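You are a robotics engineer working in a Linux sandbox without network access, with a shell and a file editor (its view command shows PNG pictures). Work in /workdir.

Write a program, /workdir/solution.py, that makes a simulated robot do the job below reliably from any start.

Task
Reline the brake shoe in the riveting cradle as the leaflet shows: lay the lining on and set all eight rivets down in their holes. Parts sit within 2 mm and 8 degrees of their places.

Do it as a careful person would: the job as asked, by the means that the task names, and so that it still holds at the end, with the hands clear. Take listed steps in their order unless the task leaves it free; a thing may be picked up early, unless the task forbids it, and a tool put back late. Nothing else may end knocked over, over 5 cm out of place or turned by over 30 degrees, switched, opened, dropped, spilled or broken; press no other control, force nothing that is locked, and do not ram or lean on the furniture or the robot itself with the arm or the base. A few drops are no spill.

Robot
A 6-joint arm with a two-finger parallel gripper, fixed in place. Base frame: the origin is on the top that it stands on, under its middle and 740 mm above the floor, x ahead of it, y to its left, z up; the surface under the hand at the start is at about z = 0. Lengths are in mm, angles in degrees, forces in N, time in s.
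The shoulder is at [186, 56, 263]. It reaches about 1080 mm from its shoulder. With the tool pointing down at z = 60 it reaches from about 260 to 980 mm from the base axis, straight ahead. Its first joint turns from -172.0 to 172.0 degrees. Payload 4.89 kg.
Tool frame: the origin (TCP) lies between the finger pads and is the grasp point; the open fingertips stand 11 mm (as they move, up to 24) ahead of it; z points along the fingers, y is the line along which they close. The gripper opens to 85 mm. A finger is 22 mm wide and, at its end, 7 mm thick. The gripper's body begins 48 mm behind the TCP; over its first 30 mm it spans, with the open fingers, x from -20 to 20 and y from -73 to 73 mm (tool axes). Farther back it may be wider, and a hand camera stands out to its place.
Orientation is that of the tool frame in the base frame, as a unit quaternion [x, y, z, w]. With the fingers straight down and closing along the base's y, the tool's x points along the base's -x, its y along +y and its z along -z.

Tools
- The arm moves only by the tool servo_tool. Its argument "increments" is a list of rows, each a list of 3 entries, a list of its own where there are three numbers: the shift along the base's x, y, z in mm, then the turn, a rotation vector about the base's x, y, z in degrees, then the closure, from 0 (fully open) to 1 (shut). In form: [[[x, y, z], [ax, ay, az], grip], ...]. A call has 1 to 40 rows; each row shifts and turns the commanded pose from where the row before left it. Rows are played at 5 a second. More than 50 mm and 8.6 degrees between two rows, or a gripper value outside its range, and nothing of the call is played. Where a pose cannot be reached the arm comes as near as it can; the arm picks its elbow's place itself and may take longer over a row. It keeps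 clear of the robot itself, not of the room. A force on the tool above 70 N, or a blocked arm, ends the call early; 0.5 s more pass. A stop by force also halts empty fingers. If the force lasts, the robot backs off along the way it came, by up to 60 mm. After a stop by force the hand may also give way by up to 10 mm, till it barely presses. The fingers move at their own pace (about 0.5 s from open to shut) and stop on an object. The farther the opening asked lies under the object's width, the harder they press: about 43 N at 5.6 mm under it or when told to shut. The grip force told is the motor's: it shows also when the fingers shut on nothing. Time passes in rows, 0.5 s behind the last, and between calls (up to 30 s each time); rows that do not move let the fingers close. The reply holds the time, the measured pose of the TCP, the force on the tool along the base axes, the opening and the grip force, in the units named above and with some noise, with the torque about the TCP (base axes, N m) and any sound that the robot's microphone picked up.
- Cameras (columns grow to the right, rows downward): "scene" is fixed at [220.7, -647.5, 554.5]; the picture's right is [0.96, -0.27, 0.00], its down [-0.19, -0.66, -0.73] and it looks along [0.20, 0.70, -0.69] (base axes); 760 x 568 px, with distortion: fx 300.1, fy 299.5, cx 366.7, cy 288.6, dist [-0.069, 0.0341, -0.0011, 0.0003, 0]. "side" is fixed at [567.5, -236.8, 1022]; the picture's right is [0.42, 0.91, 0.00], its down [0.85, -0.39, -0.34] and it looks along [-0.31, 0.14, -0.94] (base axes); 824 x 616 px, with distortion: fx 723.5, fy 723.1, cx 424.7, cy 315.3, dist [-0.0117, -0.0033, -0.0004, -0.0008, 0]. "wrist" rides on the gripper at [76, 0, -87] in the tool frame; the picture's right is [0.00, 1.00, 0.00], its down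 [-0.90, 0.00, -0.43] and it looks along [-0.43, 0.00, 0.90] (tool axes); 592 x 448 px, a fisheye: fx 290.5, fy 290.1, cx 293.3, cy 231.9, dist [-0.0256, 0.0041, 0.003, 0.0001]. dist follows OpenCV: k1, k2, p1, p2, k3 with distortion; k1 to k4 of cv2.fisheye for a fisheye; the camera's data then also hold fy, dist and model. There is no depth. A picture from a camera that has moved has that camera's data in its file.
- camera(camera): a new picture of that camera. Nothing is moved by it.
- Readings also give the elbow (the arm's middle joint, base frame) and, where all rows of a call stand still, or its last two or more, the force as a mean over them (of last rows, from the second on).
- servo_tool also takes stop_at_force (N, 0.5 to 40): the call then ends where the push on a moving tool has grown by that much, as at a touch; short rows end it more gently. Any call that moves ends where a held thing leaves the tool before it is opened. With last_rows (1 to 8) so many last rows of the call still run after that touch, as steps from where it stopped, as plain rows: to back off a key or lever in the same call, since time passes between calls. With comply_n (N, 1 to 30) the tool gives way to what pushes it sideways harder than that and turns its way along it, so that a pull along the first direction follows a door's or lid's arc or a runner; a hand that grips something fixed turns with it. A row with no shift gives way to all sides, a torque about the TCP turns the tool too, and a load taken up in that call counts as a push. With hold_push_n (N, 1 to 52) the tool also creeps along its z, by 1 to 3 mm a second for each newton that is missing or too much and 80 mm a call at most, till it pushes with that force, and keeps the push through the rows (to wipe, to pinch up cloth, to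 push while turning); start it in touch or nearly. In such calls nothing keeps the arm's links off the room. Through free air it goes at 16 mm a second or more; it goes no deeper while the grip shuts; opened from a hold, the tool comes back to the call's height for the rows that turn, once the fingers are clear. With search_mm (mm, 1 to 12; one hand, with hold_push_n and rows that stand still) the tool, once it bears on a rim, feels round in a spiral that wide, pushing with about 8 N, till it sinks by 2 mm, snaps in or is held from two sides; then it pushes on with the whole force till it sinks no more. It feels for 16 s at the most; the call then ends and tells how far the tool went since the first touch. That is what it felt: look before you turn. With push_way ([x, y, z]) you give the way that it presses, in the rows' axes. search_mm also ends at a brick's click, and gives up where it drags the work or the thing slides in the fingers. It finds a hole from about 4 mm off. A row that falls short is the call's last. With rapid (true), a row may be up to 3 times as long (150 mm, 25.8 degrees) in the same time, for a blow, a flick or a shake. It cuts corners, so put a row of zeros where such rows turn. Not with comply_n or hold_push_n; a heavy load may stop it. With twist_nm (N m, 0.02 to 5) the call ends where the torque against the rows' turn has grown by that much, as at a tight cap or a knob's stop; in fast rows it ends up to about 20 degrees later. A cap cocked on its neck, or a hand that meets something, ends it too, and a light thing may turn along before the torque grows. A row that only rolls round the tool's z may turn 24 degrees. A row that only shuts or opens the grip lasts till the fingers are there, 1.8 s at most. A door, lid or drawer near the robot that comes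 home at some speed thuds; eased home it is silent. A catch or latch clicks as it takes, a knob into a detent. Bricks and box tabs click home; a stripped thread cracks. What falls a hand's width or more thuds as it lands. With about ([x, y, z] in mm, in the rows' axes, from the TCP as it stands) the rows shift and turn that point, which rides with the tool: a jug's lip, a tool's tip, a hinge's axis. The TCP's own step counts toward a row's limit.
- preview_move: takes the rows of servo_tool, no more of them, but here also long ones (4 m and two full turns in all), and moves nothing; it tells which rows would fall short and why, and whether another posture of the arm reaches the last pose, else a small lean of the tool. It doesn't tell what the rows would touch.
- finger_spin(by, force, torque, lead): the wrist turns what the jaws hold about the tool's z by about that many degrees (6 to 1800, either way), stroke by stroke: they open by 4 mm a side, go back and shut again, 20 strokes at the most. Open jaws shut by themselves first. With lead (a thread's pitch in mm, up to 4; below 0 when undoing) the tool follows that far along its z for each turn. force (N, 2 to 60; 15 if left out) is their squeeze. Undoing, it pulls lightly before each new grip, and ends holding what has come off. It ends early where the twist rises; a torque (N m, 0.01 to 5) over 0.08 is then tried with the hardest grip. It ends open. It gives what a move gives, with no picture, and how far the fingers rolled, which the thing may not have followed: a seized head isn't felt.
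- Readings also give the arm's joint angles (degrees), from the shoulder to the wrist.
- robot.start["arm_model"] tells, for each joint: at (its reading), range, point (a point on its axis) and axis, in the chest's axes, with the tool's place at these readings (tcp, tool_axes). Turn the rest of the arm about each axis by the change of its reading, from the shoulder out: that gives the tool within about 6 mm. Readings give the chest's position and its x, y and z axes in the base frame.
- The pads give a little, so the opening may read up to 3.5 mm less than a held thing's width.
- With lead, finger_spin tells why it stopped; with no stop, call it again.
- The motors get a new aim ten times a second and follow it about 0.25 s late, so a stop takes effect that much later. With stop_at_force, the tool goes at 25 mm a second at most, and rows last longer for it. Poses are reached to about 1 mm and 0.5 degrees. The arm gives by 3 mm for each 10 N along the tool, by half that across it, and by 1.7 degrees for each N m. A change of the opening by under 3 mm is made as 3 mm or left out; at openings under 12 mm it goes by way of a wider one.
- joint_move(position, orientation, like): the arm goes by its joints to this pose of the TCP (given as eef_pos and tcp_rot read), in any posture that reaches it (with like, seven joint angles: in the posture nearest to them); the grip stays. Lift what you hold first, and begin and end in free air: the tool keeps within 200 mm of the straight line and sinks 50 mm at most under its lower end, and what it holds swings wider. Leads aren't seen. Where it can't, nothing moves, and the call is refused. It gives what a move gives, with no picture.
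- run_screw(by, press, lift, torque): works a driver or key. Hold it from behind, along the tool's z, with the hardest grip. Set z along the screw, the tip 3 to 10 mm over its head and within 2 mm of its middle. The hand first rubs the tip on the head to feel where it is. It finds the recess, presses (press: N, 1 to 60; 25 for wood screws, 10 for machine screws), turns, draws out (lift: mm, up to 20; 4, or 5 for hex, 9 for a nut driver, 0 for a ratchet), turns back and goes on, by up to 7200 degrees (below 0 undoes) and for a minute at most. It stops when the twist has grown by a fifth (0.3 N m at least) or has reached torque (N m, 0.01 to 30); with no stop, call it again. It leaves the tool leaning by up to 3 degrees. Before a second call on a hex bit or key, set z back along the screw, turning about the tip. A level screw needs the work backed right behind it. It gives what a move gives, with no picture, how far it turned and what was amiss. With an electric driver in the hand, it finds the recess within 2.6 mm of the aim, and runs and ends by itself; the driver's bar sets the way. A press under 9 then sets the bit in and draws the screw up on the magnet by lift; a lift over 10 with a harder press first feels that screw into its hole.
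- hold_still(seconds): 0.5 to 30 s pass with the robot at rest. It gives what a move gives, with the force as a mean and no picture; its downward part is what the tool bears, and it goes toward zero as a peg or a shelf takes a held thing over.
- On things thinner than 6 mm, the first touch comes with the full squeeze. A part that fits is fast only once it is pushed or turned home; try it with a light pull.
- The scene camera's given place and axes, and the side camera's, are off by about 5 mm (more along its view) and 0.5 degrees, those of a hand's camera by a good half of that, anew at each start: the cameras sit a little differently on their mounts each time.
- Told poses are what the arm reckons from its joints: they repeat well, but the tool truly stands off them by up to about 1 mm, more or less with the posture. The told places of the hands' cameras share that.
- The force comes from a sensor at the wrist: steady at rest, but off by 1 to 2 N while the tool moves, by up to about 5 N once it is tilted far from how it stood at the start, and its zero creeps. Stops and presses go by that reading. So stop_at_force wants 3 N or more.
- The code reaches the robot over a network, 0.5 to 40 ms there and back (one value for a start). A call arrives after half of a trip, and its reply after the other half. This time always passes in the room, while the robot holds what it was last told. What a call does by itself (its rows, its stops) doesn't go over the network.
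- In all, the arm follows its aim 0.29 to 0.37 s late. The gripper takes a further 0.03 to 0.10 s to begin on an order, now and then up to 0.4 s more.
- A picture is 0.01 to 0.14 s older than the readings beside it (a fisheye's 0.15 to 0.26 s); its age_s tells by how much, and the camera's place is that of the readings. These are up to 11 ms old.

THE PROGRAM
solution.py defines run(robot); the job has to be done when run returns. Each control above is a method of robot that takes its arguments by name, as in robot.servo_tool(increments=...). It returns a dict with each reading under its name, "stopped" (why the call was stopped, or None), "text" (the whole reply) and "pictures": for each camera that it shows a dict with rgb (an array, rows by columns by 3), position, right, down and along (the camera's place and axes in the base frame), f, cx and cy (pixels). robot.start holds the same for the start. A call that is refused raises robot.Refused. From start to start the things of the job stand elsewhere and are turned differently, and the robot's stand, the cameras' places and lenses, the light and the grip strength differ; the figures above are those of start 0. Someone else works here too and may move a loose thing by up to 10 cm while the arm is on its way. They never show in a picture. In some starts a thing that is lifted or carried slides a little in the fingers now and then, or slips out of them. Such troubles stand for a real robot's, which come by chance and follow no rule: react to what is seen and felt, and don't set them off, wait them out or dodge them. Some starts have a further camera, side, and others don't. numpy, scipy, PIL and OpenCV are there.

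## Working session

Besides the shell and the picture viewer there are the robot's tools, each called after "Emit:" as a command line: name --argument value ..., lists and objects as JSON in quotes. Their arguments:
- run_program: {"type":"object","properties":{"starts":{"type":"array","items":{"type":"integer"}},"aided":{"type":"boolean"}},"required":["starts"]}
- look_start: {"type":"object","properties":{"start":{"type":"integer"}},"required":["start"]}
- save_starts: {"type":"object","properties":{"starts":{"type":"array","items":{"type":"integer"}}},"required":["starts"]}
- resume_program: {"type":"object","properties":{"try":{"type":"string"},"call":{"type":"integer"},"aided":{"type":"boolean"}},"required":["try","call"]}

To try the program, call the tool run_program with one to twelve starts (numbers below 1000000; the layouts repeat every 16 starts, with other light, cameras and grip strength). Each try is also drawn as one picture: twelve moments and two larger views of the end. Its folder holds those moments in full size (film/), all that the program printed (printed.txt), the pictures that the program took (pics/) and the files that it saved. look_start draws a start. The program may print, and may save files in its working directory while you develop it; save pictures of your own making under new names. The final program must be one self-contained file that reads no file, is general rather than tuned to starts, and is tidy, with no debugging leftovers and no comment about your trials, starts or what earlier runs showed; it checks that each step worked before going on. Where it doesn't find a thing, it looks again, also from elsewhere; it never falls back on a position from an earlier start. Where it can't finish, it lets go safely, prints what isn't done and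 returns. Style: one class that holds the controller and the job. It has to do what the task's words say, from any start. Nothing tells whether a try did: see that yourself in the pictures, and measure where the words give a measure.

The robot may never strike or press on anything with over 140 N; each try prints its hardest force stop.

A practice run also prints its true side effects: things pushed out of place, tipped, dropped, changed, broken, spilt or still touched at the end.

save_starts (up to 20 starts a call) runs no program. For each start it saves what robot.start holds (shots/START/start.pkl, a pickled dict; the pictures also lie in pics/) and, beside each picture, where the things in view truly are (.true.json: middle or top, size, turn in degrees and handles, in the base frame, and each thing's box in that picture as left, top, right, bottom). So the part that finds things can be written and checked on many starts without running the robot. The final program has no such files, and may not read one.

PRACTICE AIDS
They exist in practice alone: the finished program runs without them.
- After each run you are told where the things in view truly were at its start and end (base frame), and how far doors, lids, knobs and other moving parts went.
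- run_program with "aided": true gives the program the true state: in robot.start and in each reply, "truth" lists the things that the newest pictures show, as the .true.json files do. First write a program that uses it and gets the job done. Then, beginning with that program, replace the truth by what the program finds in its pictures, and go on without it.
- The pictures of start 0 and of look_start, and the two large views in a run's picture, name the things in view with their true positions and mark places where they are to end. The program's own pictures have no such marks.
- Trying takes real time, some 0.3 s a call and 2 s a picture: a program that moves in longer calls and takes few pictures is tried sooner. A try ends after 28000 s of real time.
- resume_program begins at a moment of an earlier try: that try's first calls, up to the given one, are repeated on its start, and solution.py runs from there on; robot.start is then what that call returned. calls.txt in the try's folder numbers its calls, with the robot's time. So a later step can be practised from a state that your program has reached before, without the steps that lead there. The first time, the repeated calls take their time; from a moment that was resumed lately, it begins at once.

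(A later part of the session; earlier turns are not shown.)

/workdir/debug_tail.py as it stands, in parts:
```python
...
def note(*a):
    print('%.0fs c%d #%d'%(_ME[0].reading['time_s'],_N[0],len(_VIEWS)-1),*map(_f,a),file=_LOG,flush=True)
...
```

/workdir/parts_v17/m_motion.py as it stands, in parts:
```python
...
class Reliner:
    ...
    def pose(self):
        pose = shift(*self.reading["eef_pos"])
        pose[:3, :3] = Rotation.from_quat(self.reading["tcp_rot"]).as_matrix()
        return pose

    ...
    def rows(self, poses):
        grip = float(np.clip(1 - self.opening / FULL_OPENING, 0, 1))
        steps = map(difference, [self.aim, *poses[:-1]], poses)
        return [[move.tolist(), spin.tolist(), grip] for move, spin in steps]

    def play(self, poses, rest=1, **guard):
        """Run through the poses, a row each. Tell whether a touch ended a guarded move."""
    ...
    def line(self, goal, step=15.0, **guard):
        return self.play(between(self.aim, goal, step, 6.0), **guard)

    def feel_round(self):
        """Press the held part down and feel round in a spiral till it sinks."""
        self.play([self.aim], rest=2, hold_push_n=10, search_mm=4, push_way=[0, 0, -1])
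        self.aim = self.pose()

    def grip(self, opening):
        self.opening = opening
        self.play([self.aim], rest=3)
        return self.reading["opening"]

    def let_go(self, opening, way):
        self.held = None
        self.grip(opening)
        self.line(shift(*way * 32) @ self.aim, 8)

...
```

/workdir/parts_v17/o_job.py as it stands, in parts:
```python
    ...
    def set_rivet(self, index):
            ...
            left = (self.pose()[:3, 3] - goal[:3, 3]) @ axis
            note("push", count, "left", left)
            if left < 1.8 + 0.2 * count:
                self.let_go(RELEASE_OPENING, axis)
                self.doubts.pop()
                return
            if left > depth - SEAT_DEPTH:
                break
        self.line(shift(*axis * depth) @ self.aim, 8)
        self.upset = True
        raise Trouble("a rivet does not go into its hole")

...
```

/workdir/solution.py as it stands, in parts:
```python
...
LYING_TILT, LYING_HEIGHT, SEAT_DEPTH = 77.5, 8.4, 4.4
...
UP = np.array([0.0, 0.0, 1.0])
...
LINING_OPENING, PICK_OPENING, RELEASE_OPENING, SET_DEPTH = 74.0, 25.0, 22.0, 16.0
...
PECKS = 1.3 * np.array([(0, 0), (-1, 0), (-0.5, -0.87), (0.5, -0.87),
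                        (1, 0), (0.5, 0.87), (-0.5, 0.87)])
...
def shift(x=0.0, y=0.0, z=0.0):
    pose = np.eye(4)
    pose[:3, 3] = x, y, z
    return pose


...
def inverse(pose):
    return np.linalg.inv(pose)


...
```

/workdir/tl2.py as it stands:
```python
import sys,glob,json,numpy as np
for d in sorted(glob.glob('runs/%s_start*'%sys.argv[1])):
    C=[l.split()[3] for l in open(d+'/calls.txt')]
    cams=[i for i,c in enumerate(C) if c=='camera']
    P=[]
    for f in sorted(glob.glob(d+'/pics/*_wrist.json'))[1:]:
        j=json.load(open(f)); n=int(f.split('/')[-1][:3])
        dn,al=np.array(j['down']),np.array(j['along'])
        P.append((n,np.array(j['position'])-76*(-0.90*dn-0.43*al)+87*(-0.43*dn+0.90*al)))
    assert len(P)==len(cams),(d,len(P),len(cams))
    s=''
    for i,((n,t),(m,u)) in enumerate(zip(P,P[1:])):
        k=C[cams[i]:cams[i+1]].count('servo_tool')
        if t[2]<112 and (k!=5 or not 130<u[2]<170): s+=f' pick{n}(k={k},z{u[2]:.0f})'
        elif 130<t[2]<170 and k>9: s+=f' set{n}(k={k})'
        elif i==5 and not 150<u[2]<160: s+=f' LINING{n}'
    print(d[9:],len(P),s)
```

View /workdir/v/b.png

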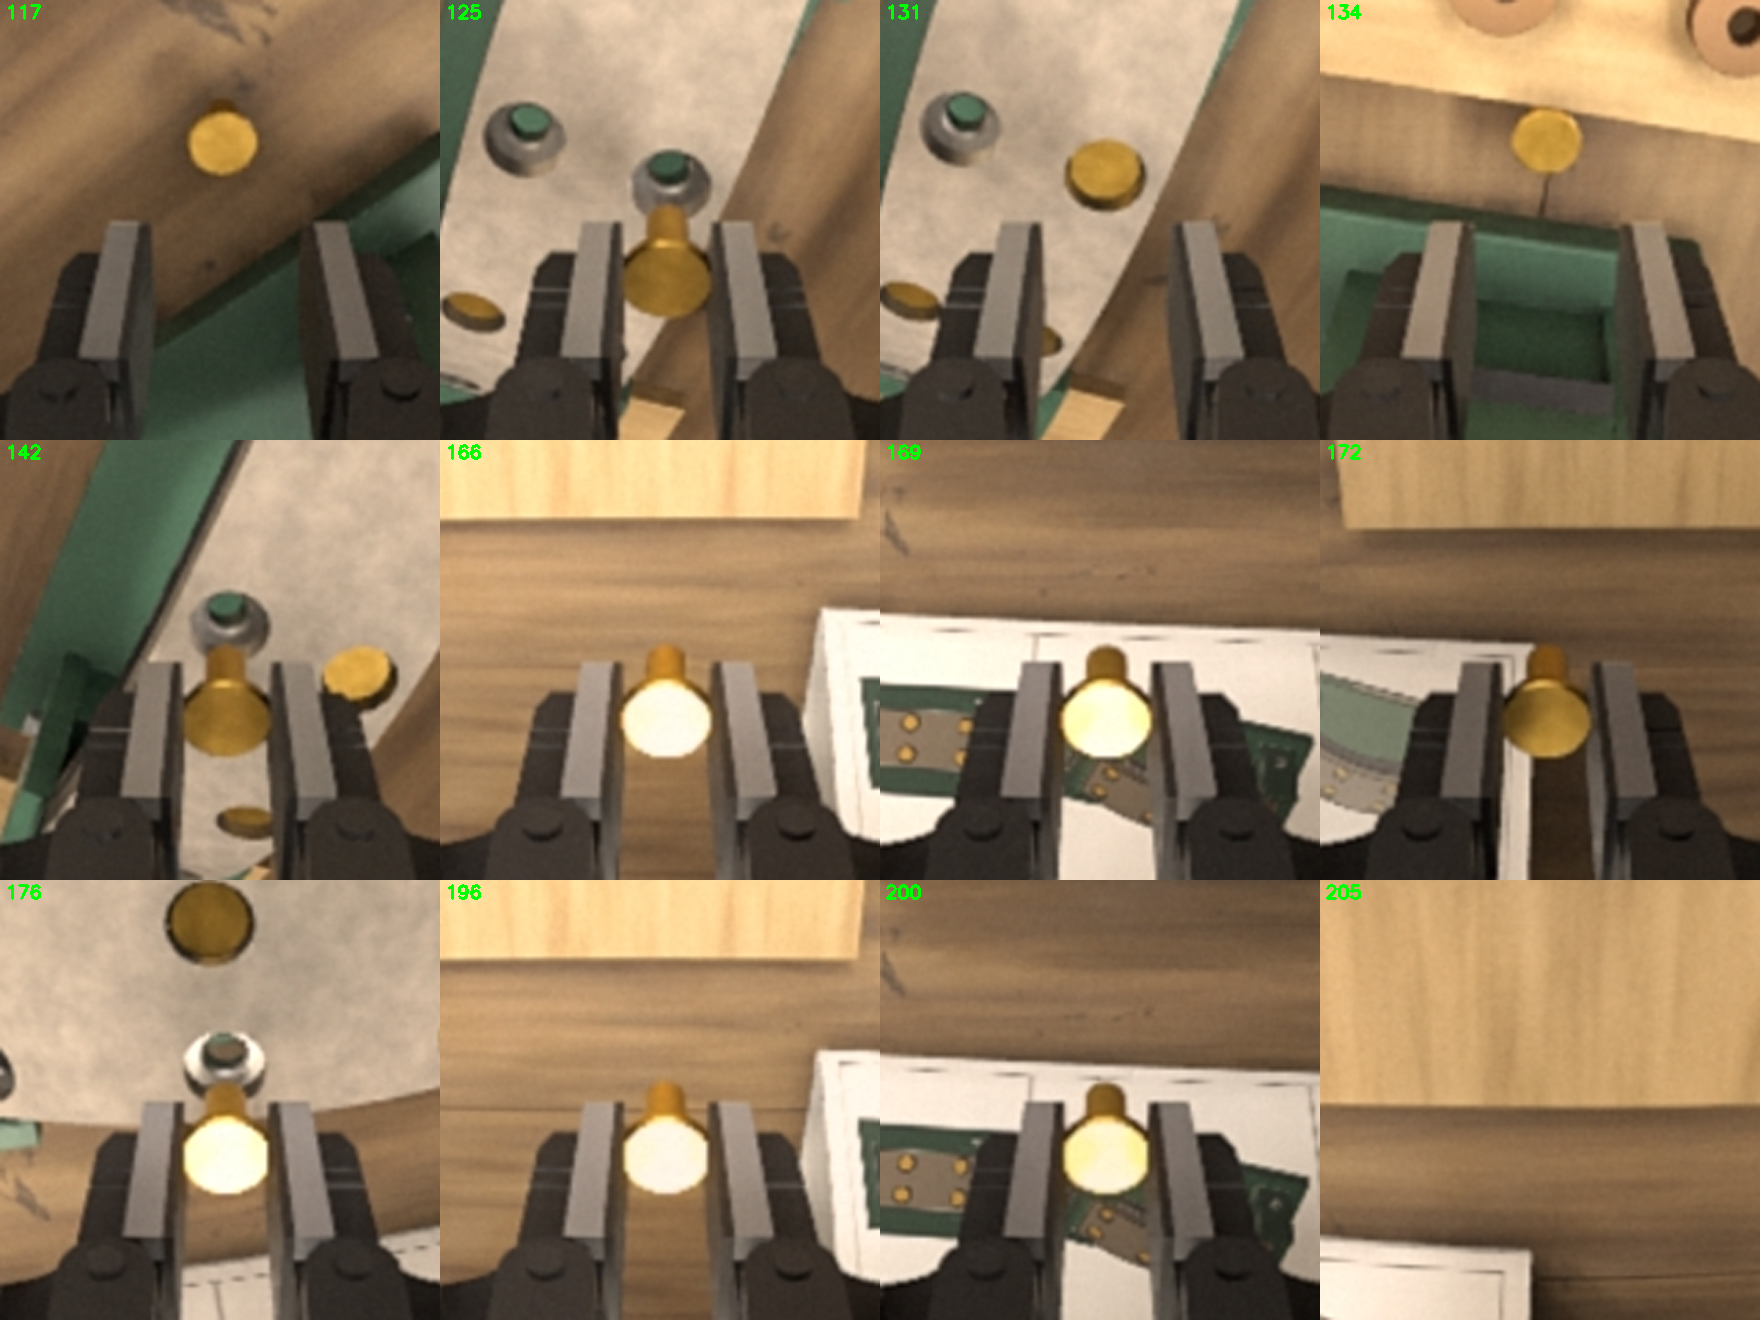

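```bash
cd /workdir && python3 - <<'E'
import glob,re
tot=0; rows=[]
for f in sorted(glob.glob('runs/0[3-6]*_start*/notes.txt')):
    cur=None
    for l in open(f):
        w=l.split()
        if len(w)>4 and w[3]=='set': cur=dict(run=f.split('/')[1],idx=w[4],depth=float(w[6]),p=[],res='ok',pre=pre); rows.append(cur)
        elif len(w)>4 and w[3]=='push' and cur is not None and w[5]=='left': cur['p'].append(float(w[6]))
        elif 'does not go into' in l and cur: cur['res']='FAIL'
        elif 'true slide' in l: pre=l.split('err')[1].strip()
        elif len(w)>3 and w[3] in('held',): pre=''
        elif len(w)>3 and w[3] in('pick','take'): cur=None
print(len(rows),sum(len(r['p'])>1 for r in rows),sum(r['res']=='FAIL' for r in rows))
for r in rows:
    if len(r['p'])>1 or r['res']=='FAIL': print(r['run'],r['idx'],'d%.1f'%r['depth'],' '.join('%.1f'%(r['depth']-x) for x in r['p']),r['res'],r['pre'])
E
for r in 060 062 063; do python3 tl2.py $r | grep -o "start[0-9]*\|set[0-9]*(k=[0-9]*)" | tr '\n' ' '; echo; done
```

```text
522 122 31
030_start10 0 d16.0 9.2 7.9 15.9 ok [1.1 -1.5 -1.4]
030_start10 2 d16.0 12.3 12.0 8.0 9.1 7.4 15.6 ok [1.4 -0.2 -0.3]
030_start10 3 d16.0 8.2 8.6 7.2 8.0 7.4 8.4 6.3 7.4 6.4 FAIL [0.6 -0.3 -0.5]
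030_start12 4 d16.0 9.5 8.3 8.4 8.9 14.6 ok [1.2 -0.5 -1.3]
030_start12 5 d15.2 9.3 14.7 ok [1.4 -0.7 -0.0]
030_start14 5 d14.2 10.3 13.5 ok [-0.1 -0.1 -0.0]
030_start14 6 d15.0 11.7 15.3 ok [1.5 0.8 -1.5]
030_start27 5 d15.2 9.8 9.5 9.2 7.7 15.4 ok [0.2 -0.2 -0.0]
030_start27 6 d15.2 13.0 14.6 ok [0.6 -1.2 0.7]
030_start4 0 d16.0 7.9 6.3 15.1 ok [0.4 0.9 -1.1]
030_start4 7 d15.2 12.3 14.4 ok [1.1 0.2 -0.4]
030_start40 1 d16.0 10.9 6.8 7.5 15.9 ok [2.5 -0.5 -1.4]
030_start40 7 d15.2 12.5 14.2 ok [0.8 -0.5 0.9]
030_start5 1 d16.0 11.4 10.9 8.4 7.6 15.7 ok [1.8 -0.4 -0.5]
030_start5 5 d15.2 8.5 7.7 7.5 7.0 16.3 ok [1.3 -0.2 0.1]
030_start5 6 d15.2 6.5 16.9 ok [1.8 1.2 -2.0]
030_start6 6 d15.2 10.4 9.6 15.4 ok [1.6 0.1 -0.7]
030_start7 6 d14.8 8.9 12.8 ok [-0.4 0.6 0.5]
031_start14 3 d15.2 12.8 15.7 ok 
033_start7 7 d15.2 10.3 15.9 ok 
038_start80 6 d16.0 8.0 16.1 ok 
038_start82 6 d16.0 9.2 16.0 ok 
038_start84 7 d15.2 9.1 8.2 8.2 7.1 8.3 8.9 14.2 ok 
038_start85 6 d16.0 9.4 8.9 15.2 ok 
038_start86 1 d16.0 12.5 15.7 ok 
038_start87 0 d16.0 11.8 15.8 ok 
038_start88 5 d16.0 8.6 15.1 ok 
038_start89 6 d13.8 9.0 7.0 8.3 9.7 11.2 ok 
038_start89 7 d16.0 12.6 12.7 14.8 ok 
038_start91 0 d16.5 8.6 8.5 6.6 6.8 6.9 6.8 8.7 FAIL 
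038_start91 0 d17.0 9.2 11.0 7.9 7.1 8.3 8.6 10.3 FAIL 
038_start91 0 d15.0 11.0 11.3 8.2 7.3 6.4 7.6 7.1 FAIL 
038_start91 0 d15.2 8.5 10.0 10.0 6.7 6.1 10.7 11.3 FAIL 
038_start91 5 d16.0 9.3 8.5 14.2 ok 
040_start1 6 d15.2 8.0 7.1 8.3 15.0 ok [1.4 0.0 -0.4]
040_start11 7 d14.0 8.0 8.0 7.7 9.0 9.5 12.6 ok [0.8 -0.6 1.5]
040_start2 0 d16.5 12.6 16.3 ok [0.2 0.6 0.7]
040_start2 4 d14.8 0.3 -2.7 -3.0 -1.2 -1.2 -1.4 -2.4 FAIL [-0.4 0.2 0.6]
040_start4 5 d14.2 8.8 8.6 13.5 ok [1.0 0.2 -0.1]
040_start6 5 d15.2 7.2 6.5 6.3 8.4 6.8 7.3 8.0 FAIL [1.9 0.3 -1.3]
040_start6 5 d15.8 9.1 8.4 10.7 12.6 12.2 12.1 12.0 FAIL [1.4 0.3 0.1]
040_start6 5 d14.5 9.1 7.2 9.0 12.0 11.2 8.7 8.4 FAIL [0.5 0.7 -0.2]
040_start6 5 d14.8 9.4 8.3 9.3 9.1 15.2 ok [0.0 0.8 0.3]
040_start6 6 d15.2 9.9 7.5 8.4 16.1 ok [1.6 -0.2 0.1]
040_start9 6 d14.8 10.2 10.4 9.9 10.4 10.6 10.5 10.3 FAIL [0.1 0.3 0.7]
041_start1 1 d16.0 9.1 15.5 ok [0.7 0.1 -1.2]
041_start10 5 d15.2 8.9 8.5 10.1 15.1 ok [1.0 -0.1 -0.6]
041_start12 4 d15.2 9.4 8.3 9.3 10.0 10.2 16.0 ok [2.1 -0.6 0.4]
041_start14 1 d14.8 9.1 15.9 ok [1.4 0.0 -0.8]
041_start2 0 d16.0 13.2 14.3 ok [-1.0 0.4 -0.2]
041_start2 4 d14.5 12.5 9.7 14.3 ok [0.6 -0.2 -0.3]
041_start2 5 d13.8 4.5 4.4 5.4 5.6 5.8 6.3 6.4 FAIL [0.3 0.1 1.0]
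041_start2 5 d14.0 5.1 5.4 6.2 7.9 7.9 8.0 8.3 FAIL [1.6 1.8 2.1]
041_start2 6 d14.8 8.4 8.9 14.7 ok [1.0 0.7 -0.3]
041_start3 1 d16.0 8.8 15.9 ok [0.3 -0.5 -0.6]
041_start3 5 d14.8 8.6 8.1 8.0 8.2 8.4 8.7 8.9 FAIL [0.5 0.4 0.9]
041_start3 5 d13.8 9.4 10.0 9.3 8.1 8.5 9.7 13.2 ok [0.6 0.2 0.6]
041_start5 2 d16.0 10.2 15.7 ok [1.4 0.1 -0.4]
041_start5 3 d16.0 11.1 10.8 14.6 ok [0.2 0.2 0.5]
041_start5 5 d16.2 9.6 9.1 8.6 15.4 ok [-0.2 -0.7 1.1]
041_start5 6 d15.0 10.0 8.0 8.1 9.6 14.1 ok [0.9 0.0 0.6]
041_start8 0 d16.0 10.9 8.2 9.2 7.4 6.9 8.3 8.5 FAIL [0.8 0.3 -1.2]
041_start8 0 d15.5 11.7 16.1 ok [0.9 0.1 -0.3]
041_start8 5 d13.2 10.3 10.8 11.1 ok [2.2 -0.7 -2.6]
042_start3 4 d16.0 3.6 3.5 3.5 3.6 3.6 3.6 3.8 FAIL [0.9 0.2 -0.7]
042_start3 4 d15.5 4.1 4.2 4.4 4.2 4.3 4.3 4.2 FAIL [2.4 1.3 -0.0]
044_start0 2 d16.0 9.9 15.8 ok [-0.3 -0.1 -0.3]
044_start4 2 d16.0 11.7 8.7 15.9 ok [1.1 0.5 -1.0]
044_start4 7 d15.2 7.0 7.0 7.9 9.6 8.7 7.9 7.9 FAIL [1.1 -0.2 -0.3]
044_start4 7 d13.5 11.0 11.8 ok [0.2 -1.5 0.2]
044_start6 1 d16.0 12.4 15.1 ok [0.9 0.0 -0.1]
044_start6 5 d16.0 11.3 10.9 14.6 ok [2.0 0.6 -0.6]
044_start6 7 d16.0 8.2 11.7 8.2 7.7 6.9 6.3 7.6 FAIL [2.0 0.7 -0.9]
044_start7 7 d16.0 9.6 14.9 ok [0.6 -0.3 0.0]
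047_start105 0 d16.0 11.6 15.9 ok [-1.0 -0.6 0.9]
047_start105 1 d15.0 11.6 13.9 ok [1.1 1.4 -0.6]
047_start105 2 d16.0 10.3 14.7 ok [-0.0 -1.0 -0.5]
047_start105 5 d16.0 8.7 16.0 ok [0.7 1.0 -0.4]
047_start107 4 d16.0 12.0 16.0 ok [0.3 -0.5 -0.6]
047_start108 0 d16.0 11.8 12.4 12.3 9.6 8.4 8.5 9.4 FAIL [-0.6 0.9 0.6]
047_start108 0 d16.2 12.5 10.4 9.0 11.0 16.1 ok [-0.5 1.0 0.9]
047_start108 1 d16.0 8.8 16.3 ok [-1.3 -0.2 -0.3]
047_start108 4 d16.0 12.8 14.9 ok [0.4 1.8 0.2]
047_start108 6 d16.0 9.0 15.5 ok [0.1 0.4 -0.1]
047_start111 2 d16.0 10.2 15.5 ok [-0.2 0.0 0.4]
047_start111 4 d14.8 9.5 13.4 ok [-0.1 -0.3 0.8]
047_start111 7 d16.0 8.2 15.4 ok [0.9 -1.1 -0.0]
047_start112 4 d15.2 9.3 15.6 ok [0.2 0.1 -0.4]
047_start112 7 d16.0 12.4 15.4 ok [-0.2 -0.2 -0.2]
047_start115 2 d16.0 12.1 9.0 9.4 15.9 ok [0.1 1.0 0.8]
047_start115 6 d16.0 8.6 14.8 ok [-0.3 0.4 0.7]
048_start0 4 d12.5 7.8 7.7 7.8 9.6 10.0 ok [-2.4 0.2 1.0]
048_start0 5 d15.2 8.8 9.6 9.2 9.2 7.9 8.5 8.5 FAIL [-0.1 0.3 -1.1]
048_start0 5 d13.0 9.9 12.7 ok [0.5 0.0 -2.0]
048_start11 5 d16.2 7.3 7.5 8.1 8.8 9.1 9.3 8.8 FAIL [-1.3 -0.2 1.7]
048_start11 5 d16.0 2.3 2.4 3.2 4.1 5.3 15.5 ok [-1.6 -0.6 2.8]
048_start11 5 d15.2 5.8 12.0 11.2 12.5 11.9 11.8 11.6 FAIL [-0.1 -0.4 -0.0]
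048_start11 5 d15.2 2.0 0.1 -0.2 -1.2 -0.9 -0.9 -0.3 FAIL [1.5 -0.9 -0.1]
048_start11 5 d13.2 -1.7 -2.5 -2.8 -3.4 -3.1 -2.7 -2.1 FAIL [-0.9 -0.7 2.7]
048_start11 5 d13.5 4.2 3.6 3.3 3.4 3.2 2.4 2.9 FAIL [1.8 -0.2 -0.5]
048_start12 1 d16.0 10.4 8.8 9.7 10.3 12.9 12.8 12.2 FAIL [0.4 -0.4 1.3]
048_start12 1 d13.0 6.4 6.1 6.4 6.0 6.0 5.5 5.3 FAIL [-1.5 -3.2 4.7]
048_start12 2 d16.0 11.7 9.2 9.7 14.9 ok [0.6 -0.0 0.4]
048_start12 3 d16.0 11.3 9.2 8.8 8.5 9.0 16.2 ok [0.8 -0.1 0.0]
048_start12 4 d14.8 9.4 8.6 9.4 15.5 ok [2.2 0.0 -0.3]
048_start12 6 d16.0 6.8 5.1 6.8 5.7 5.6 1.3 2.1 FAIL [1.5 -0.6 -1.7]
048_start12 6 d13.2 4.2 6.1 6.7 7.0 6.8 6.8 6.3 FAIL [0.4 0.1 -0.1]
048_start12 6 d15.0 11.8 12.4 11.8 11.5 11.8 14.9 ok [-1.2 0.2 2.5]
048_start15 4 d16.0 9.0 9.8 10.6 10.7 15.7 ok [-1.3 -0.9 0.6]
048_start15 5 d14.8 10.0 14.2 ok [0.7 -1.0 1.0]
048_start3 0 d16.0 10.3 7.7 16.0 ok [-0.1 -0.4 0.2]
048_start3 1 d12.5 10.0 9.7 10.2 10.1 9.7 9.6 9.8 ok [-1.0 -0.9 1.6]
048_start3 5 d15.2 6.8 5.8 6.0 7.1 7.3 7.6 6.1 FAIL [0.3 -0.8 -1.1]
048_start3 5 d14.0 6.9 5.4 5.6 5.9 7.7 13.9 ok [1.5 -0.3 -0.9]
048_start3 6 d15.2 10.3 9.7 10.0 8.4 8.8 13.0 ok [0.2 -0.3 1.0]
048_start5 6 d15.8 12.7 12.2 15.7 ok [1.0 -0.4 1.5]
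048_start5 7 d15.2 10.1 9.1 9.5 10.1 12.8 ok [0.6 1.3 0.1]
048_start8 0 d16.0 12.2 14.7 ok [0.8 0.6 0.2]
048_start8 4 d13.5 8.8 12.8 ok [1.2 -0.2 -0.1]
048_start8 6 d13.8 9.0 8.9 12.8 ok [1.2 0.0 -0.2]
061_start146 6 d16.0 8.1 10.6 10.0 7.7 6.2 7.4 7.3 FAIL 
061_start147 4 d14.8 10.6 13.0 ok 
start140 set115(k=13) set141(k=19) start141 start142 start143 set126(k=10) start144 set91(k=19) start145 set159(k=14) set207(k=18) start146 set131(k=10) set155(k=19) set316(k=16) start147 set108(k=14) set138(k=14) set277(k=12) start148 set253(k=14) start149 start150 start151 
start152 set179(k=16) set212(k=16) set266(k=17) start153 start154 start155 start156 set107(k=19) start157 start158 start159 start160 start161 set199(k=10) start162 set223(k=14) start163 
start164 start165 set223(k=17) start166 start167 set208(k=17) set238(k=12) set415(k=12) start168 start169 set232(k=17) start170 set217(k=17) start171 start172 start173 start174 set91(k=20) set155(k=10) set244(k=10) set284(k=10) start175 
```

```bash
cd /workdir && for v in parts_v1 parts_v2 parts_v3 parts_v4 parts_v5 parts_v6; do echo "== $v"; grep -n "search_mm\|feel_round\|PECKS\|comply" $v/*.py | cut -c1-170; done; grep -l "search_mm" runs/*/solution.py exp/* 2>/dev/null | sed 's/_start.*//' | sort -u | tr '\n' ' '; echo; sed -n '/def set_rivet/,/def press_rivet/p' parts_v1/o_job.py
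```

```text
== parts_v1
== parts_v2
parts_v2/a_head.py:51:PECKS = 1.7 * np.array([(0, 0), (1, 0), (-1, 0), (0, 1), (0, -1), (1, 1), (-1, -1), (1, -1), (-1, 1)])
parts_v2/o_job.py:116:        self.feel_in(shift(z=-4) @ goal, UP, 6.5, PECKS[:5] @ self.cradle[:3, :2].T)
parts_v2/o_job.py:266:        self.feel_in(goal, axis, max(depth - 12.5, 1.2), PECKS @ [np.cross(side, axis), side])
== parts_v3
parts_v3/a_head.py:51:PECKS = 1.7 * np.array([(0, 0), (1, 0), (-1, 0), (0, 1), (0, -1), (1, 1), (-1, -1), (1, -1), (-1, 1)])
parts_v3/o_job.py:264:        goals = [shift(*offset) @ goal for offset in PECKS @ [np.cross(side, axis), side]]
== parts_v4
parts_v4/a_head.py:53:PECKS = 1.7 * np.array([(0, 0), (1, 0), (-1, 0), (0, 1), (0, -1), (1, 1), (-1, -1), (1, -1), (-1, 1)])
parts_v4/m_motion.py:73:    def feel_round(self):
parts_v4/m_motion.py:75:        self.play([self.aim], rest=2, hold_push_n=10, search_mm=4, push_way=[0, 0, -1])
parts_v4/o_job.py:129:                self.feel_round()
parts_v4/o_job.py:280:        for count, offset in enumerate(PECKS @ [np.cross(side, axis), side]):
== parts_v5
parts_v5/a_head.py:54:PECKS = 1.7 * np.array([(0, 0), (1, 0), (-1, 0), (0, 1), (0, -1), (1, 1), (-1, -1), (1, -1), (-1, 1)])
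parts_v5/m_motion.py:73:    def feel_round(self):
parts_v5/m_motion.py:75:        self.play([self.aim], rest=2, hold_push_n=10, search_mm=4, push_way=[0, 0, -1])
parts_v5/o_job.py:131:                self.feel_round()
parts_v5/o_job.py:282:        for count, offset in enumerate(PECKS @ [np.cross(side, axis), side]):
== parts_v6
parts_v6/a_head.py:54:PECKS = 1.7 * np.array([(0, 0), (1, 0), (-1, 0), (0, 1), (0, -1),
parts_v6/m_motion.py:73:    def feel_round(self):
parts_v6/m_motion.py:75:        self.play([self.aim], rest=2, hold_push_n=10, search_mm=4, push_way=[0, 0, -1])
parts_v6/o_job.py:132:                self.feel_round()
parts_v6/o_job.py:290:        for count, offset in enumerate(PECKS @ [np.cross(side, axis), side]):
exp/e5.py runs/021 runs/022 runs/023 runs/024 runs/025 runs/026 runs/027 runs/028 runs/029 runs/030 runs/031 runs/032 runs/033 runs/034 runs/035 runs/036 runs/037 runs/038 runs/039 runs/040 runs/041 runs/042 runs/043 runs/044 runs/045 runs/046 runs/047 runs/048 runs/049 runs/050 runs/051 runs/052 runs/053 runs/054 runs/055 runs/056 runs/057 runs/058 runs/059 runs/060 runs/061 runs/062 runs/063 runs/064 runs/065 runs/066 
    def set_rivet(self, index, held):
        """Put the held rivet's shank into a hole as far as the fingers allow, and let it drop home."""
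        for _ in range(3):
            ways, costs = self.setting_ways(index, held)
            choice = self.travel(ways, costs)
            view = self.look()
            seen, match = held_rivet(view, held)
            lining, support = fit([(view, lining_outline())], self.lining, (1, 1, 1, 0.2, 0.2, 0.2))
            move, spin = difference(held, seen)
            note("held", match, move, spin, "lining", support, lining[:3, 3] - self.lining[:3, 3],
                 "cost", costs[choice], "lean", lean_of(ways[choice][1]))
            if match < 0.3:
                raise Trouble("the rivet is not seen in the hand")
            target, held = ways[choice][1] @ held, seen
            if np.linalg.norm(move) < 2 and np.linalg.norm(spin) < 8:
                break
        if support > 0.4:
            target = lining @ inverse(self.lining) @ target
        goal, axis = target @ inverse(held), target[:3, 2]
        self.line(shift(*axis * (SET_DEPTH + 5)) @ goal)
        touched = self.line(goal, 3, stop_at_force=8)
        depth = -carry(inverse(self.hole(index)) @ self.pose() @ held, (0, 0, -RIVET_LENGTH))[2]
        note("set", index, touched, "depth", depth, self.reading["force"], self.reading["opening"])
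        self.let_go(RELEASE_OPENING, axis)

    def check_rivet(self, index):
        """Tell whether a rivet's head is down on its seat in this hole."""
        hole = self.hole(index)
        eyes = [carry(hole @ turn(z=spin) @ turn(y=24), (0, 0, 175)) for spin in range(0, 360, 45)]
        eyes.sort(key=lambda eye: np.linalg.norm(eye - carry(self.aim, self.mount[:3, 3])))
        view = self.look_at(hole[:3, 3], eyes)
        lining = fit([(view, lining_outline())], self.lining, (1, 1, 1, 0.2, 0.2, 0.2))[0]
        height, match = rivet_in_hole([view], lining @ on_arch(LINING_RADIUS, *HOLES[index]))
        note("seat", index, height, match)
        return match > 0.35 and height < 2

    # ------------------------------------------------------------ the whole job

    def let_go(self, opening, way):
        self.grip(opening)
        self.load = np.zeros((0, 4))
        self.line(shift(*way * 32) @ self.aim, 8)

    def run(self):
        self.line(shift(z=max(385 - self.aim[2, 3], 0)) @ self.aim, 40)
        views = self.find_cradle()
        views += self.look_down(((270, -20), (0, -20), (-250, -20)), 400, (60, 35, 20))
        self.calibrate(views)
        self.fit_cradle(best_views(views, self.cradle[:3, 3], 3), 12)
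        self.map_bench(views)
        self.find_lining(views)
        self.opening = FULL_OPENING
        self.fit_cradle(self.look_down([(0, -20)], 290), 3)
        self.lay_lining(self.pick_lining())
        self.lining_laid = self.check_lining()
        self.survey_rivets()
        for index in range(8):
            for _ in range(3):
                try:
                    self.set_rivet(index, self.pick_rivet(self.choose_rivet(index), index))
                    self.seated[index] = self.check_rivet(index)
                    break
                except Trouble as trouble:
                    pass
                    self.let_go(PICK_OPENING, UP)
        self.travel([[perch(self.aim, 300, 350)]], [0.0])
        print("seated", sum(self.seated))


def run(robot):
    Reliner(robot).run()
```

```bash
cd /workdir && python3 - <<'E'
import glob,re,collections
C=collections.Counter()
for f in sorted(glob.glob('runs/0*_start*/replies.txt')):
    for l in open(f):
        if 'search_mm' in l.split('|')[0]:
            m=re.search(r'opening: ([\d.]+)',l)
            if m and float(m.group(1))<30:
                t=l.split('|',1)[1]
                C[(f[5:8],l.split('|')[0].split('{')[1][:70],re.sub(r'[\d.]+','#',t[:90]))]+=1
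for k,v in sorted(C.items()): print(v,k)
E
```

```text
(no output)
```

```bash
cd /workdir && rm -rf parts_x && cp -r parts parts_x && python3 - <<'E'
import re
p='parts_x/m_motion.py'; s=open(p).read()
old=s[s.index('    def feel_round'):s.index('    def grip(')]
new='''    def feel_round(self, way=-UP, width=4):
        """Press the held part this way and feel round in a spiral till it sinks."""
        self.play([self.aim], rest=2, hold_push_n=10, search_mm=width, push_way=way.tolist())
        self.aim = self.pose()

'''
open(p,'w').write(s.replace(old,new))
p='parts_x/o_job.py'; s=open(p).read()
old=s[s.index('        for count, offset in enumerate(PECKS'):s.index('        self.line(shift(*axis * depth) @ self.aim, 8)')]
print(old)
new='''        a = np.radians(index * 135 + 20)
        wrong = 1.5 * (np.cos(a) * np.cross(side, axis) + np.sin(a) * side)
        self.line(lag @ shift(*wrong) @ shift(*axis * (depth - 3)) @ goal, 6)
        self.line(lag @ shift(*wrong) @ goal, 2.5, stop_at_force=10)
        for count in range(3):
            if count:
                self.feel_round(-axis, 3)
            left = (self.pose()[:3, 3] - goal[:3, 3]) @ axis
            note("push", count, "left", left, "off", (inverse(goal) @ self.pose())[:3, 3], "open", self.reading["opening"], self.reading["force"])
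            if left < 1.8:
                self.let_go(RELEASE_OPENING, axis)
                self.doubts.pop()
                return
            if left > depth - SEAT_DEPTH:
                break
'''
open(p,'w').write(s.replace(old,new))
E
cat parts_x/[a-z]_*.py debug_tail.py > solution.py && python3 -m py_compile solution.py && sed -i 's/self.reading\[.stopped.\]\[:70\]/self.reading["stopped"][:200]/' solution.py && python3 -m py_compile solution.py
```

```text
        for count, offset in enumerate(PECKS @ [np.cross(side, axis), side]):
            aim = lag @ shift(*offset) @ goal
            if count:
                height = (self.aim[:3, 3] - aim[:3, 3]) @ axis + 3
                self.play([shift(*axis * 3) @ self.aim, shift(*axis * height) @ aim])
            self.line(aim, 2.5, stop_at_force=10)
            left = (self.pose()[:3, 3] - goal[:3, 3]) @ axis
            note("push", count, "left", left)
            if left < 1.8 + 0.2 * count:
                self.let_go(RELEASE_OPENING, axis)
                self.doubts.pop()
                return
            if left > depth - SEAT_DEPTH:
                break
```

Emit:
run_program --starts '[176,177,181]' --aided true

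```text
start 176: the program ran to its end; ended at 334 s after 212 calls; force stops 0; side effects: none; picture: runs/067_start176/film.png
truly, at the start (base frame, mm): new brake lining middle [286.0, 213.0, 32.0], turned -98.0 degrees; brass rivet middle [225.0, -30.0, 10.0], turned -107.0 degrees; brass rivet middle [396.0, -188.0, 10.0], turned 53.0 degrees; brass rivet middle [281.0, -229.0, 22.0], turned -98.0 degrees; brass rivet middle [348.0, -305.0, 22.0], turned -90.0 degrees; brass rivet middle [167.0, -301.0, 10.0], turned -59.0 degrees; brass rivet middle [348.0, -351.0, 22.0], turned -90.0 degrees; brass rivet middle [252.0, -377.0, 22.0], turned -80.0 degrees; brass rivet middle [427.0, -420.0, 22.0], turned 135.0 degrees; relining leaflet middle [571.0, -56.0, 133.0], turned -92.0 degrees; riveting cradle middle [310.0, -75.0, 49.0], turned -90.0 degrees; lining board middle [306.0, 210.0, 6.0], turned -98.0 degrees
truly, at the end (base frame, mm): new brake lining middle [311.0, -75.0, 89.0], turned -90.0 degrees; brass rivet middle [326.0, -49.0, 92.0], turned -45.0 degrees; brass rivet middle [295.0, -100.0, 92.0], turned 34.0 degrees; brass rivet middle [326.0, -101.0, 92.0], turned -101.0 degrees; brass rivet middle [295.0, -1.0, 76.0], turned -10.0 degrees; brass rivet middle [326.0, -1.0, 76.0], turned 8.0 degrees; brass rivet middle [326.0, -149.0, 76.0], turned 127.0 degrees; brass rivet middle [295.0, -49.0, 92.0], turned -78.0 degrees; brass rivet middle [295.0, -149.0, 76.0], turned -127.0 degrees; riveting cradle middle [310.0, -75.0, 49.0], turned -90.0 degrees; rivet board middle [343.0, -328.0, 10.0], turned -90.0 degrees; relining leaflet middle [571.0, -56.0, 133.0], turned -92.0 degrees; lining board middle [306.0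, 210.0, 6.0], turned -98.0 degrees

start 177: the program ran to its end; ended at 333 s after 204 calls; force stops 0; side effects: none; picture: runs/067_start177/film.png
truly, at the start (base frame, mm): new brake lining middle [305.0, 244.0, 32.0], turned -83.0 degrees; brass rivet middle [226.0, -244.0, 22.0], turned -47.0 degrees; brass rivet middle [419.0, 35.0, 10.0], turned -69.0 degrees; brass rivet middle [260.0, -400.0, 22.0], turned -161.0 degrees; brass rivet middle [330.0, -275.0, 22.0], turned -81.0 degrees; brass rivet middle [209.0, -93.0, 10.0], turned 3.0 degrees; brass rivet middle [337.0, -320.0, 22.0], turned -81.0 degrees; brass rivet middle [185.0, -226.0, 10.0], turned 51.0 degrees; brass rivet middle [375.0, -288.0, 22.0], turned -79.0 degrees; relining leaflet middle [569.0, -15.0, 133.0], turned -93.0 degrees; riveting cradle middle [310.0, -25.0, 49.0], turned -90.0 degrees; rivet board middle [329.0, -298.0, 10.0], turned -81.0 degrees
truly, at the end (base frame, mm): new brake lining middle [310.0, -25.0, 89.0], turned -90.0 degrees; brass rivet middle [326.0, -51.0, 92.0], turned -5.0 degrees; brass rivet middle [326.0, 1.0, 92.0], turned -79.0 degrees; brass rivet middle [294.0, 1.0, 92.0], turned -101.0 degrees; brass rivet middle [294.0, 49.0, 76.0], turned -47.0 degrees; brass rivet middle [295.0, -51.0, 92.0], turned 107.0 degrees; brass rivet middle [326.0, -99.0, 76.0], turned -70.0 degrees; brass rivet middle [326.0, 49.0, 76.0], turned -170.0 degrees; brass rivet middle [295.0, -99.0, 76.0], turned -103.0 degrees; riveting cradle middle [310.0, -25.0, 49.0], turned -90.0 degrees; relining leaflet middle [569.0, -15.0, 133.0], turned -93.0 degrees; rivet board middle [329.0, -298.0, 10.0], turned -81.0 degrees; lining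 board middle [325.0, 246.0, 6.0], turned -83.0 degrees

start 181: the program ran to its end; ended at 368 s after 231 calls; force stops 0; side effects: none; picture: runs/067_start181/film.png
truly, at the start (base frame, mm): new brake lining middle [294.0, 209.0, 32.0], turned -91.0 degrees; brass rivet middle [212.0, -205.0, 10.0], turned -178.0 degrees; brass rivet middle [403.0, -9.0, 10.0], turned 104.0 degrees; brass rivet middle [238.0, -446.0, 6.0], turned 68.0 degrees; brass rivet middle [320.0, -312.0, 22.0], turned -90.0 degrees; brass rivet middle [286.0, -293.0, 22.0], turned 132.0 degrees; brass rivet middle [320.0, -358.0, 22.0], turned -90.0 degrees; brass rivet middle [179.0, -419.0, 10.0], turned 23.0 degrees; brass rivet middle [347.0, -442.0, 10.0], turned 125.0 degrees; rivet board middle [315.0, -335.0, 10.0], turned -90.0 degrees; riveting cradle middle [310.0, -75.0, 49.0], turned -90.0 degrees
truly, at the end (base frame, mm): new brake lining middle [309.0, -75.0, 89.0], turned -90.0 degrees; brass rivet middle [294.0, -100.0, 92.0], turned -178.0 degrees; brass rivet middle [326.0, -49.0, 92.0], turned 101.0 degrees; brass rivet middle [325.0, -149.0, 77.0], turned 55.0 degrees; brass rivet middle [294.0, -1.0, 76.0], turned -10.0 degrees; brass rivet middle [326.0, -100.0, 92.0], turned 133.0 degrees; brass rivet middle [325.0, -1.0, 76.0], turned -31.0 degrees; brass rivet middle [294.0, -149.0, 77.0], turned 102.0 degrees; brass rivet middle [294.0, -49.0, 92.0], turned 125.0 degrees; riveting cradle middle [310.0, -75.0, 49.0], turned -90.0 degrees; rivet board middle [315.0, -334.0, 10.0], turned -90.0 degrees; relining leaflet middle [575.0, -107.0, 133.0], turned -91.0 degrees; lining board middle [314.0, 209.0, 6.0], turned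 -91.0 degrees
```

```bash
cd /workdir && cp final_v9.py solution.py; cat > rp.sh <<'E'
for d in runs/$1_start*; do echo == $d; grep -E " (set|push|TROUBLE|press|stopped:) " $d/notes.txt | grep -v "changed by as much" | sed 's/stopped: stopped in row//; s/; the commanded pose.*|/ |/' | cut -c1-200; done
E
bash rp.sh 067
```

```text
== runs/067_start176
49s c31 #6 push 0 left 0.26
119s c74 #17 set 0 depth 16.00 lining [0.0 -0.8 0.2]
124s c77 #17 push 0 left 0.47 off [-1.4 -0.3 -0.5] open 15.70 (0.40 -0.40 0.30)
145s c90 #20 set 1 depth 15.00 lining [-1.6 -1.0 0.7]
150s c93 #20 push 0 left 0.29 off [1.1 0.7 -0.1] open 15.70 (1.10 1.30 -0.80)
168s c106 #23 set 2 depth 16.00 lining [-2.4 -0.4 -0.4]
172s c109 #23 push 0 left 0.51 off [0.1 -0.6 -0.5] open 15.70 (-1.00 2.30 0.90)
189s c122 #26 set 3 depth 16.00 lining [-2.1 -1.7 -0.2]
194s c125 #26 push 0 left 0.44 off [-0.3 1.2 -0.4] open 15.70 (0.30 -0.10 0.50)
212s c138 #29 set 4 depth 16.00 lining [-1.0 -1.6 0.9]
217s c141 #29 push 0 left 7.31 off [0.4 -0.3 -7.3] open 15.70 (0.60 0.70 -1.30)
219s c142 #29  3: it sank and bears again, or is held from two sides | open 15.70 at (294.50 15.00 111.80)
219s c142 #29 push 1 left -0.25 off [-0.0 -0.3 0.2] open 15.70 (0.30 1.00 -0.50)
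241s c155 #32 set 5 depth 16.00 lining [-1.1 -1.6 0.8]
245s c158 #32 push 0 left 7.15 off [-1.6 -0.4 -7.1] open 15.70 (0.80 0.60 -0.50)
248s c159 #32  3: it sank and bears again, or is held from two sides | open 15.70 at (325.70 15.50 111.40)
248s c159 #32 push 1 left -0.41 off [-0.9 0.0 0.4] open 15.70 (0.90 0.90 0.20)
281s c174 #35 set 6 depth 16.00 lining [0.7 0.8 0.4]
285s c177 #35 push 0 left 6.84 off [-0.4 1.9 -6.8] open 15.90 (0.40 -0.10 0.40)
288s c178 #35  3: it sank and bears again, or is held from two sides | open 15.90 at (297.20 -164.80 111.60)
288s c178 #35 push 1 left -0.46 off [0.3 1.1 0.5] open 15.90 (-0.20 -0.60 1.90)
319s c200 #41 set 7 depth 16.00 lining [0.2 1.0 0.2]
324s c203 #41 push 0 left 0.60 off [0.6 -1.0 -0.6] open 15.70 (0.00 0.10 1.00)
== runs/067_start177
48s c31 #6 push 0 left 6.30
51s c32 #6  3: it sank and bears again, or is held from two sides | open 56.00 at (309.80 -24.20 120.10)
51s c32 #6 push 1 left -0.20
125s c75 #17 set 0 depth 16.00 lining [-0.5 0.5 -0.2]
129s c78 #17 push 0 left 6.31 off [-1.1 0.7 -6.3] open 16.00 (0.10 -0.40 -0.80)
137s c79 #17  3: it sank and bears again, or is held from two sides | open 15.70 at (291.30 7.50 130.70)
137s c79 #17 push 1 left -0.29 off [-3.3 -1.3 0.3] open 15.70 (-0.90 1.00 0.80)
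154s c92 #20 set 1 depth 16.00 lining [-0.6 0.2 -0.1]
159s c95 #20 push 0 left 0.41 off [0.9 0.5 -0.4] open 16.00 (-0.40 -0.70 0.10)
180s c108 #23 set 2 depth 14.75 lining [-0.5 0.8 0.2]
184s c111 #23 push 0 left 5.73 off [-1.1 -0.8 -5.6] open 16.00 (0.60 -1.10 0.70)
188s c112 #23  3: it sank and bears again, or is held from two sides | open 16.00 at (294.10 -56.10 131.80)
188s c112 #23 push 1 left -1.13 off [0.4 -0.2 1.1] open 16.00 (-0.40 -0.50 1.20)
206s c125 #26 set 3 depth 16.00 lining [-0.1 0.7 0.1]
211s c128 #26 push 0 left 7.55 off [-0.5 1.0 -7.5] open 16.00 (-0.80 0.00 1.50)
214s c129 #26  3: it sank and bears again, or is held from two sides | open 16.00 at (326.80 -55.20 131.10)
214s c129 #26 push 1 left 0.36 off [-1.4 0.5 -0.4] open 16.00 (-0.50 0.10 1.40)
233s c142 #29 set 4 depth 16.00 lining [-0.2 0.3 -0.4]
238s c145 #29 push 0 left 0.86 off [0.4 -0.6 -0.9] open 16.00 (1.10 -1.10 2.80)
262s c158 #32 set 5 depth 16.00 lining [-0.7 0.4 -0.7]
267s c161 #32 push 0 left 7.47 off [-0.9 -0.2 -7.5] open 15.70 (1.20 0.50 -0.30)
271s c162 #32  3: it sank and bears again, or is held from two sides | open 15.70 at (325.20 66.90 111.20)
271s c162 #32 push 1 left -0.05 off [-1.3 -0.4 0.1] open 15.70 (0.40 -0.40 0.40)
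292s c175 #35 set 6 depth 16.00 lining [-1.2 -0.8 -1.1]
296s c178 #35 push 0 left 8.58 off [-0.2 1.3 -8.6] open 16.00 (-0.20 -1.60 1.20)
301s c179 #35  3: it sank and bears again, or is held from two sides | open 16.00 at (293.70 -115.50 112.00)
301s c179 #35 push 1 left 0.08 off [-0.7 0.5 -0.1] open 16.00 (-2.30 -0.90 1.60)
318s c192 #38 set 7 depth 16.00 lining [-1.6 -0.7 -1.0]
322s c195 #38 push 0 left 0.54 off [0.7 -1.4 -0.6] open 16.00 (-2.60 -0.60 1.50)
== runs/067_start181
51s c31 #6 push 0 left -0.52
122s c74 #17 set 0 depth 16.00 lining [0.1 -0.4 0.0]
126s c77 #17 push 0 left 6.68 off [-1.0 0.3 -6.7] open 16.00 (-0.70 0.50 0.00)
134s c78 #17  3: it sank and bears again, or is held from two sides | open 15.50 at (293.40 -45.00 131.00)
134s c78 #17 push 1 left -0.62 off [-0.3 0.8 0.6] open 15.50 (0.10 1.20 -1.10)
151s c91 #20 set 1 depth 16.00 lining [1.2 -0.6 0.0]
156s c94 #20 push 0 left 0.83 off [0.7 0.3 -0.8] open 16.00 (-0.20 2.90 0.20)
173s c107 #23 set 2 depth 16.00 lining [0.8 -1.1 -0.5]
178s c110 #23 push 0 left 0.27 off [-0.3 -1.1 -0.3] open 16.00 (0.10 -2.70 -0.50)
195s c123 #26 set 3 depth 16.00 lining [0.7 -0.5 -0.4]
200s c126 #26 push 0 left 0.45 off [0.1 0.8 -0.4] open 15.50 (2.40 -0.40 0.50)
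218s c139 #29 set 4 depth 16.00 lining [0.9 0.3 -0.5]
223s c142 #29 push 0 left 0.44 off [1.1 -0.7 -0.5] open 15.50 (-0.70 0.10 1.90)
245s c155 #32 set 5 depth 16.00 lining [0.6 0.0 0.2]
250s c158 #32 push 0 left 7.24 off [-0.7 -0.3 -7.2] open 16.00 (-1.30 0.40 1.10)
254s c159 #32  3: it sank and bears again, or is held from two sides | open 16.00 at (327.60 16.70 110.80)
254s c159 #32 push 1 left -0.85 off [-1.8 -1.3 0.9] open 16.00 (-0.70 1.50 1.00)
284s c174 #35 set 6 depth 16.00 lining [1.1 0.1 -0.5]
288s c177 #35 push 0 left 8.05 off [0.9 1.3 -8.1] open 16.00 (0.60 -0.50 -0.50)
292s c178 #35  3: it sank and bears again, or is held from two sides | open 16.00 at (296.80 -167.00 110.90)
292s c178 #35 push 1 left -0.09 off [1.0 0.9 0.1] open 16.00 (0.20 -0.30 0.10)
329s c206 #43 set 7 depth 15.25 lining [0.0 0.0 -0.0]
333s c209 #43 push 0 left 7.02 off [-7.0 -0.0 -1.3] open 15.50 (-0.50 2.20 -0.20)
340s c210 #43  3: it sank and bears again, or is held from two sides | open 13.70 at (337.00 -148.60 109.00)
340s c210 #43 push 1 left -2.15 off [2.5 5.1 2.2] open 13.70 (-1.20 1.40 1.30)
354s c220 #45 press 7 left 8.26
359s c222 #45 press 7 left -0.11
```

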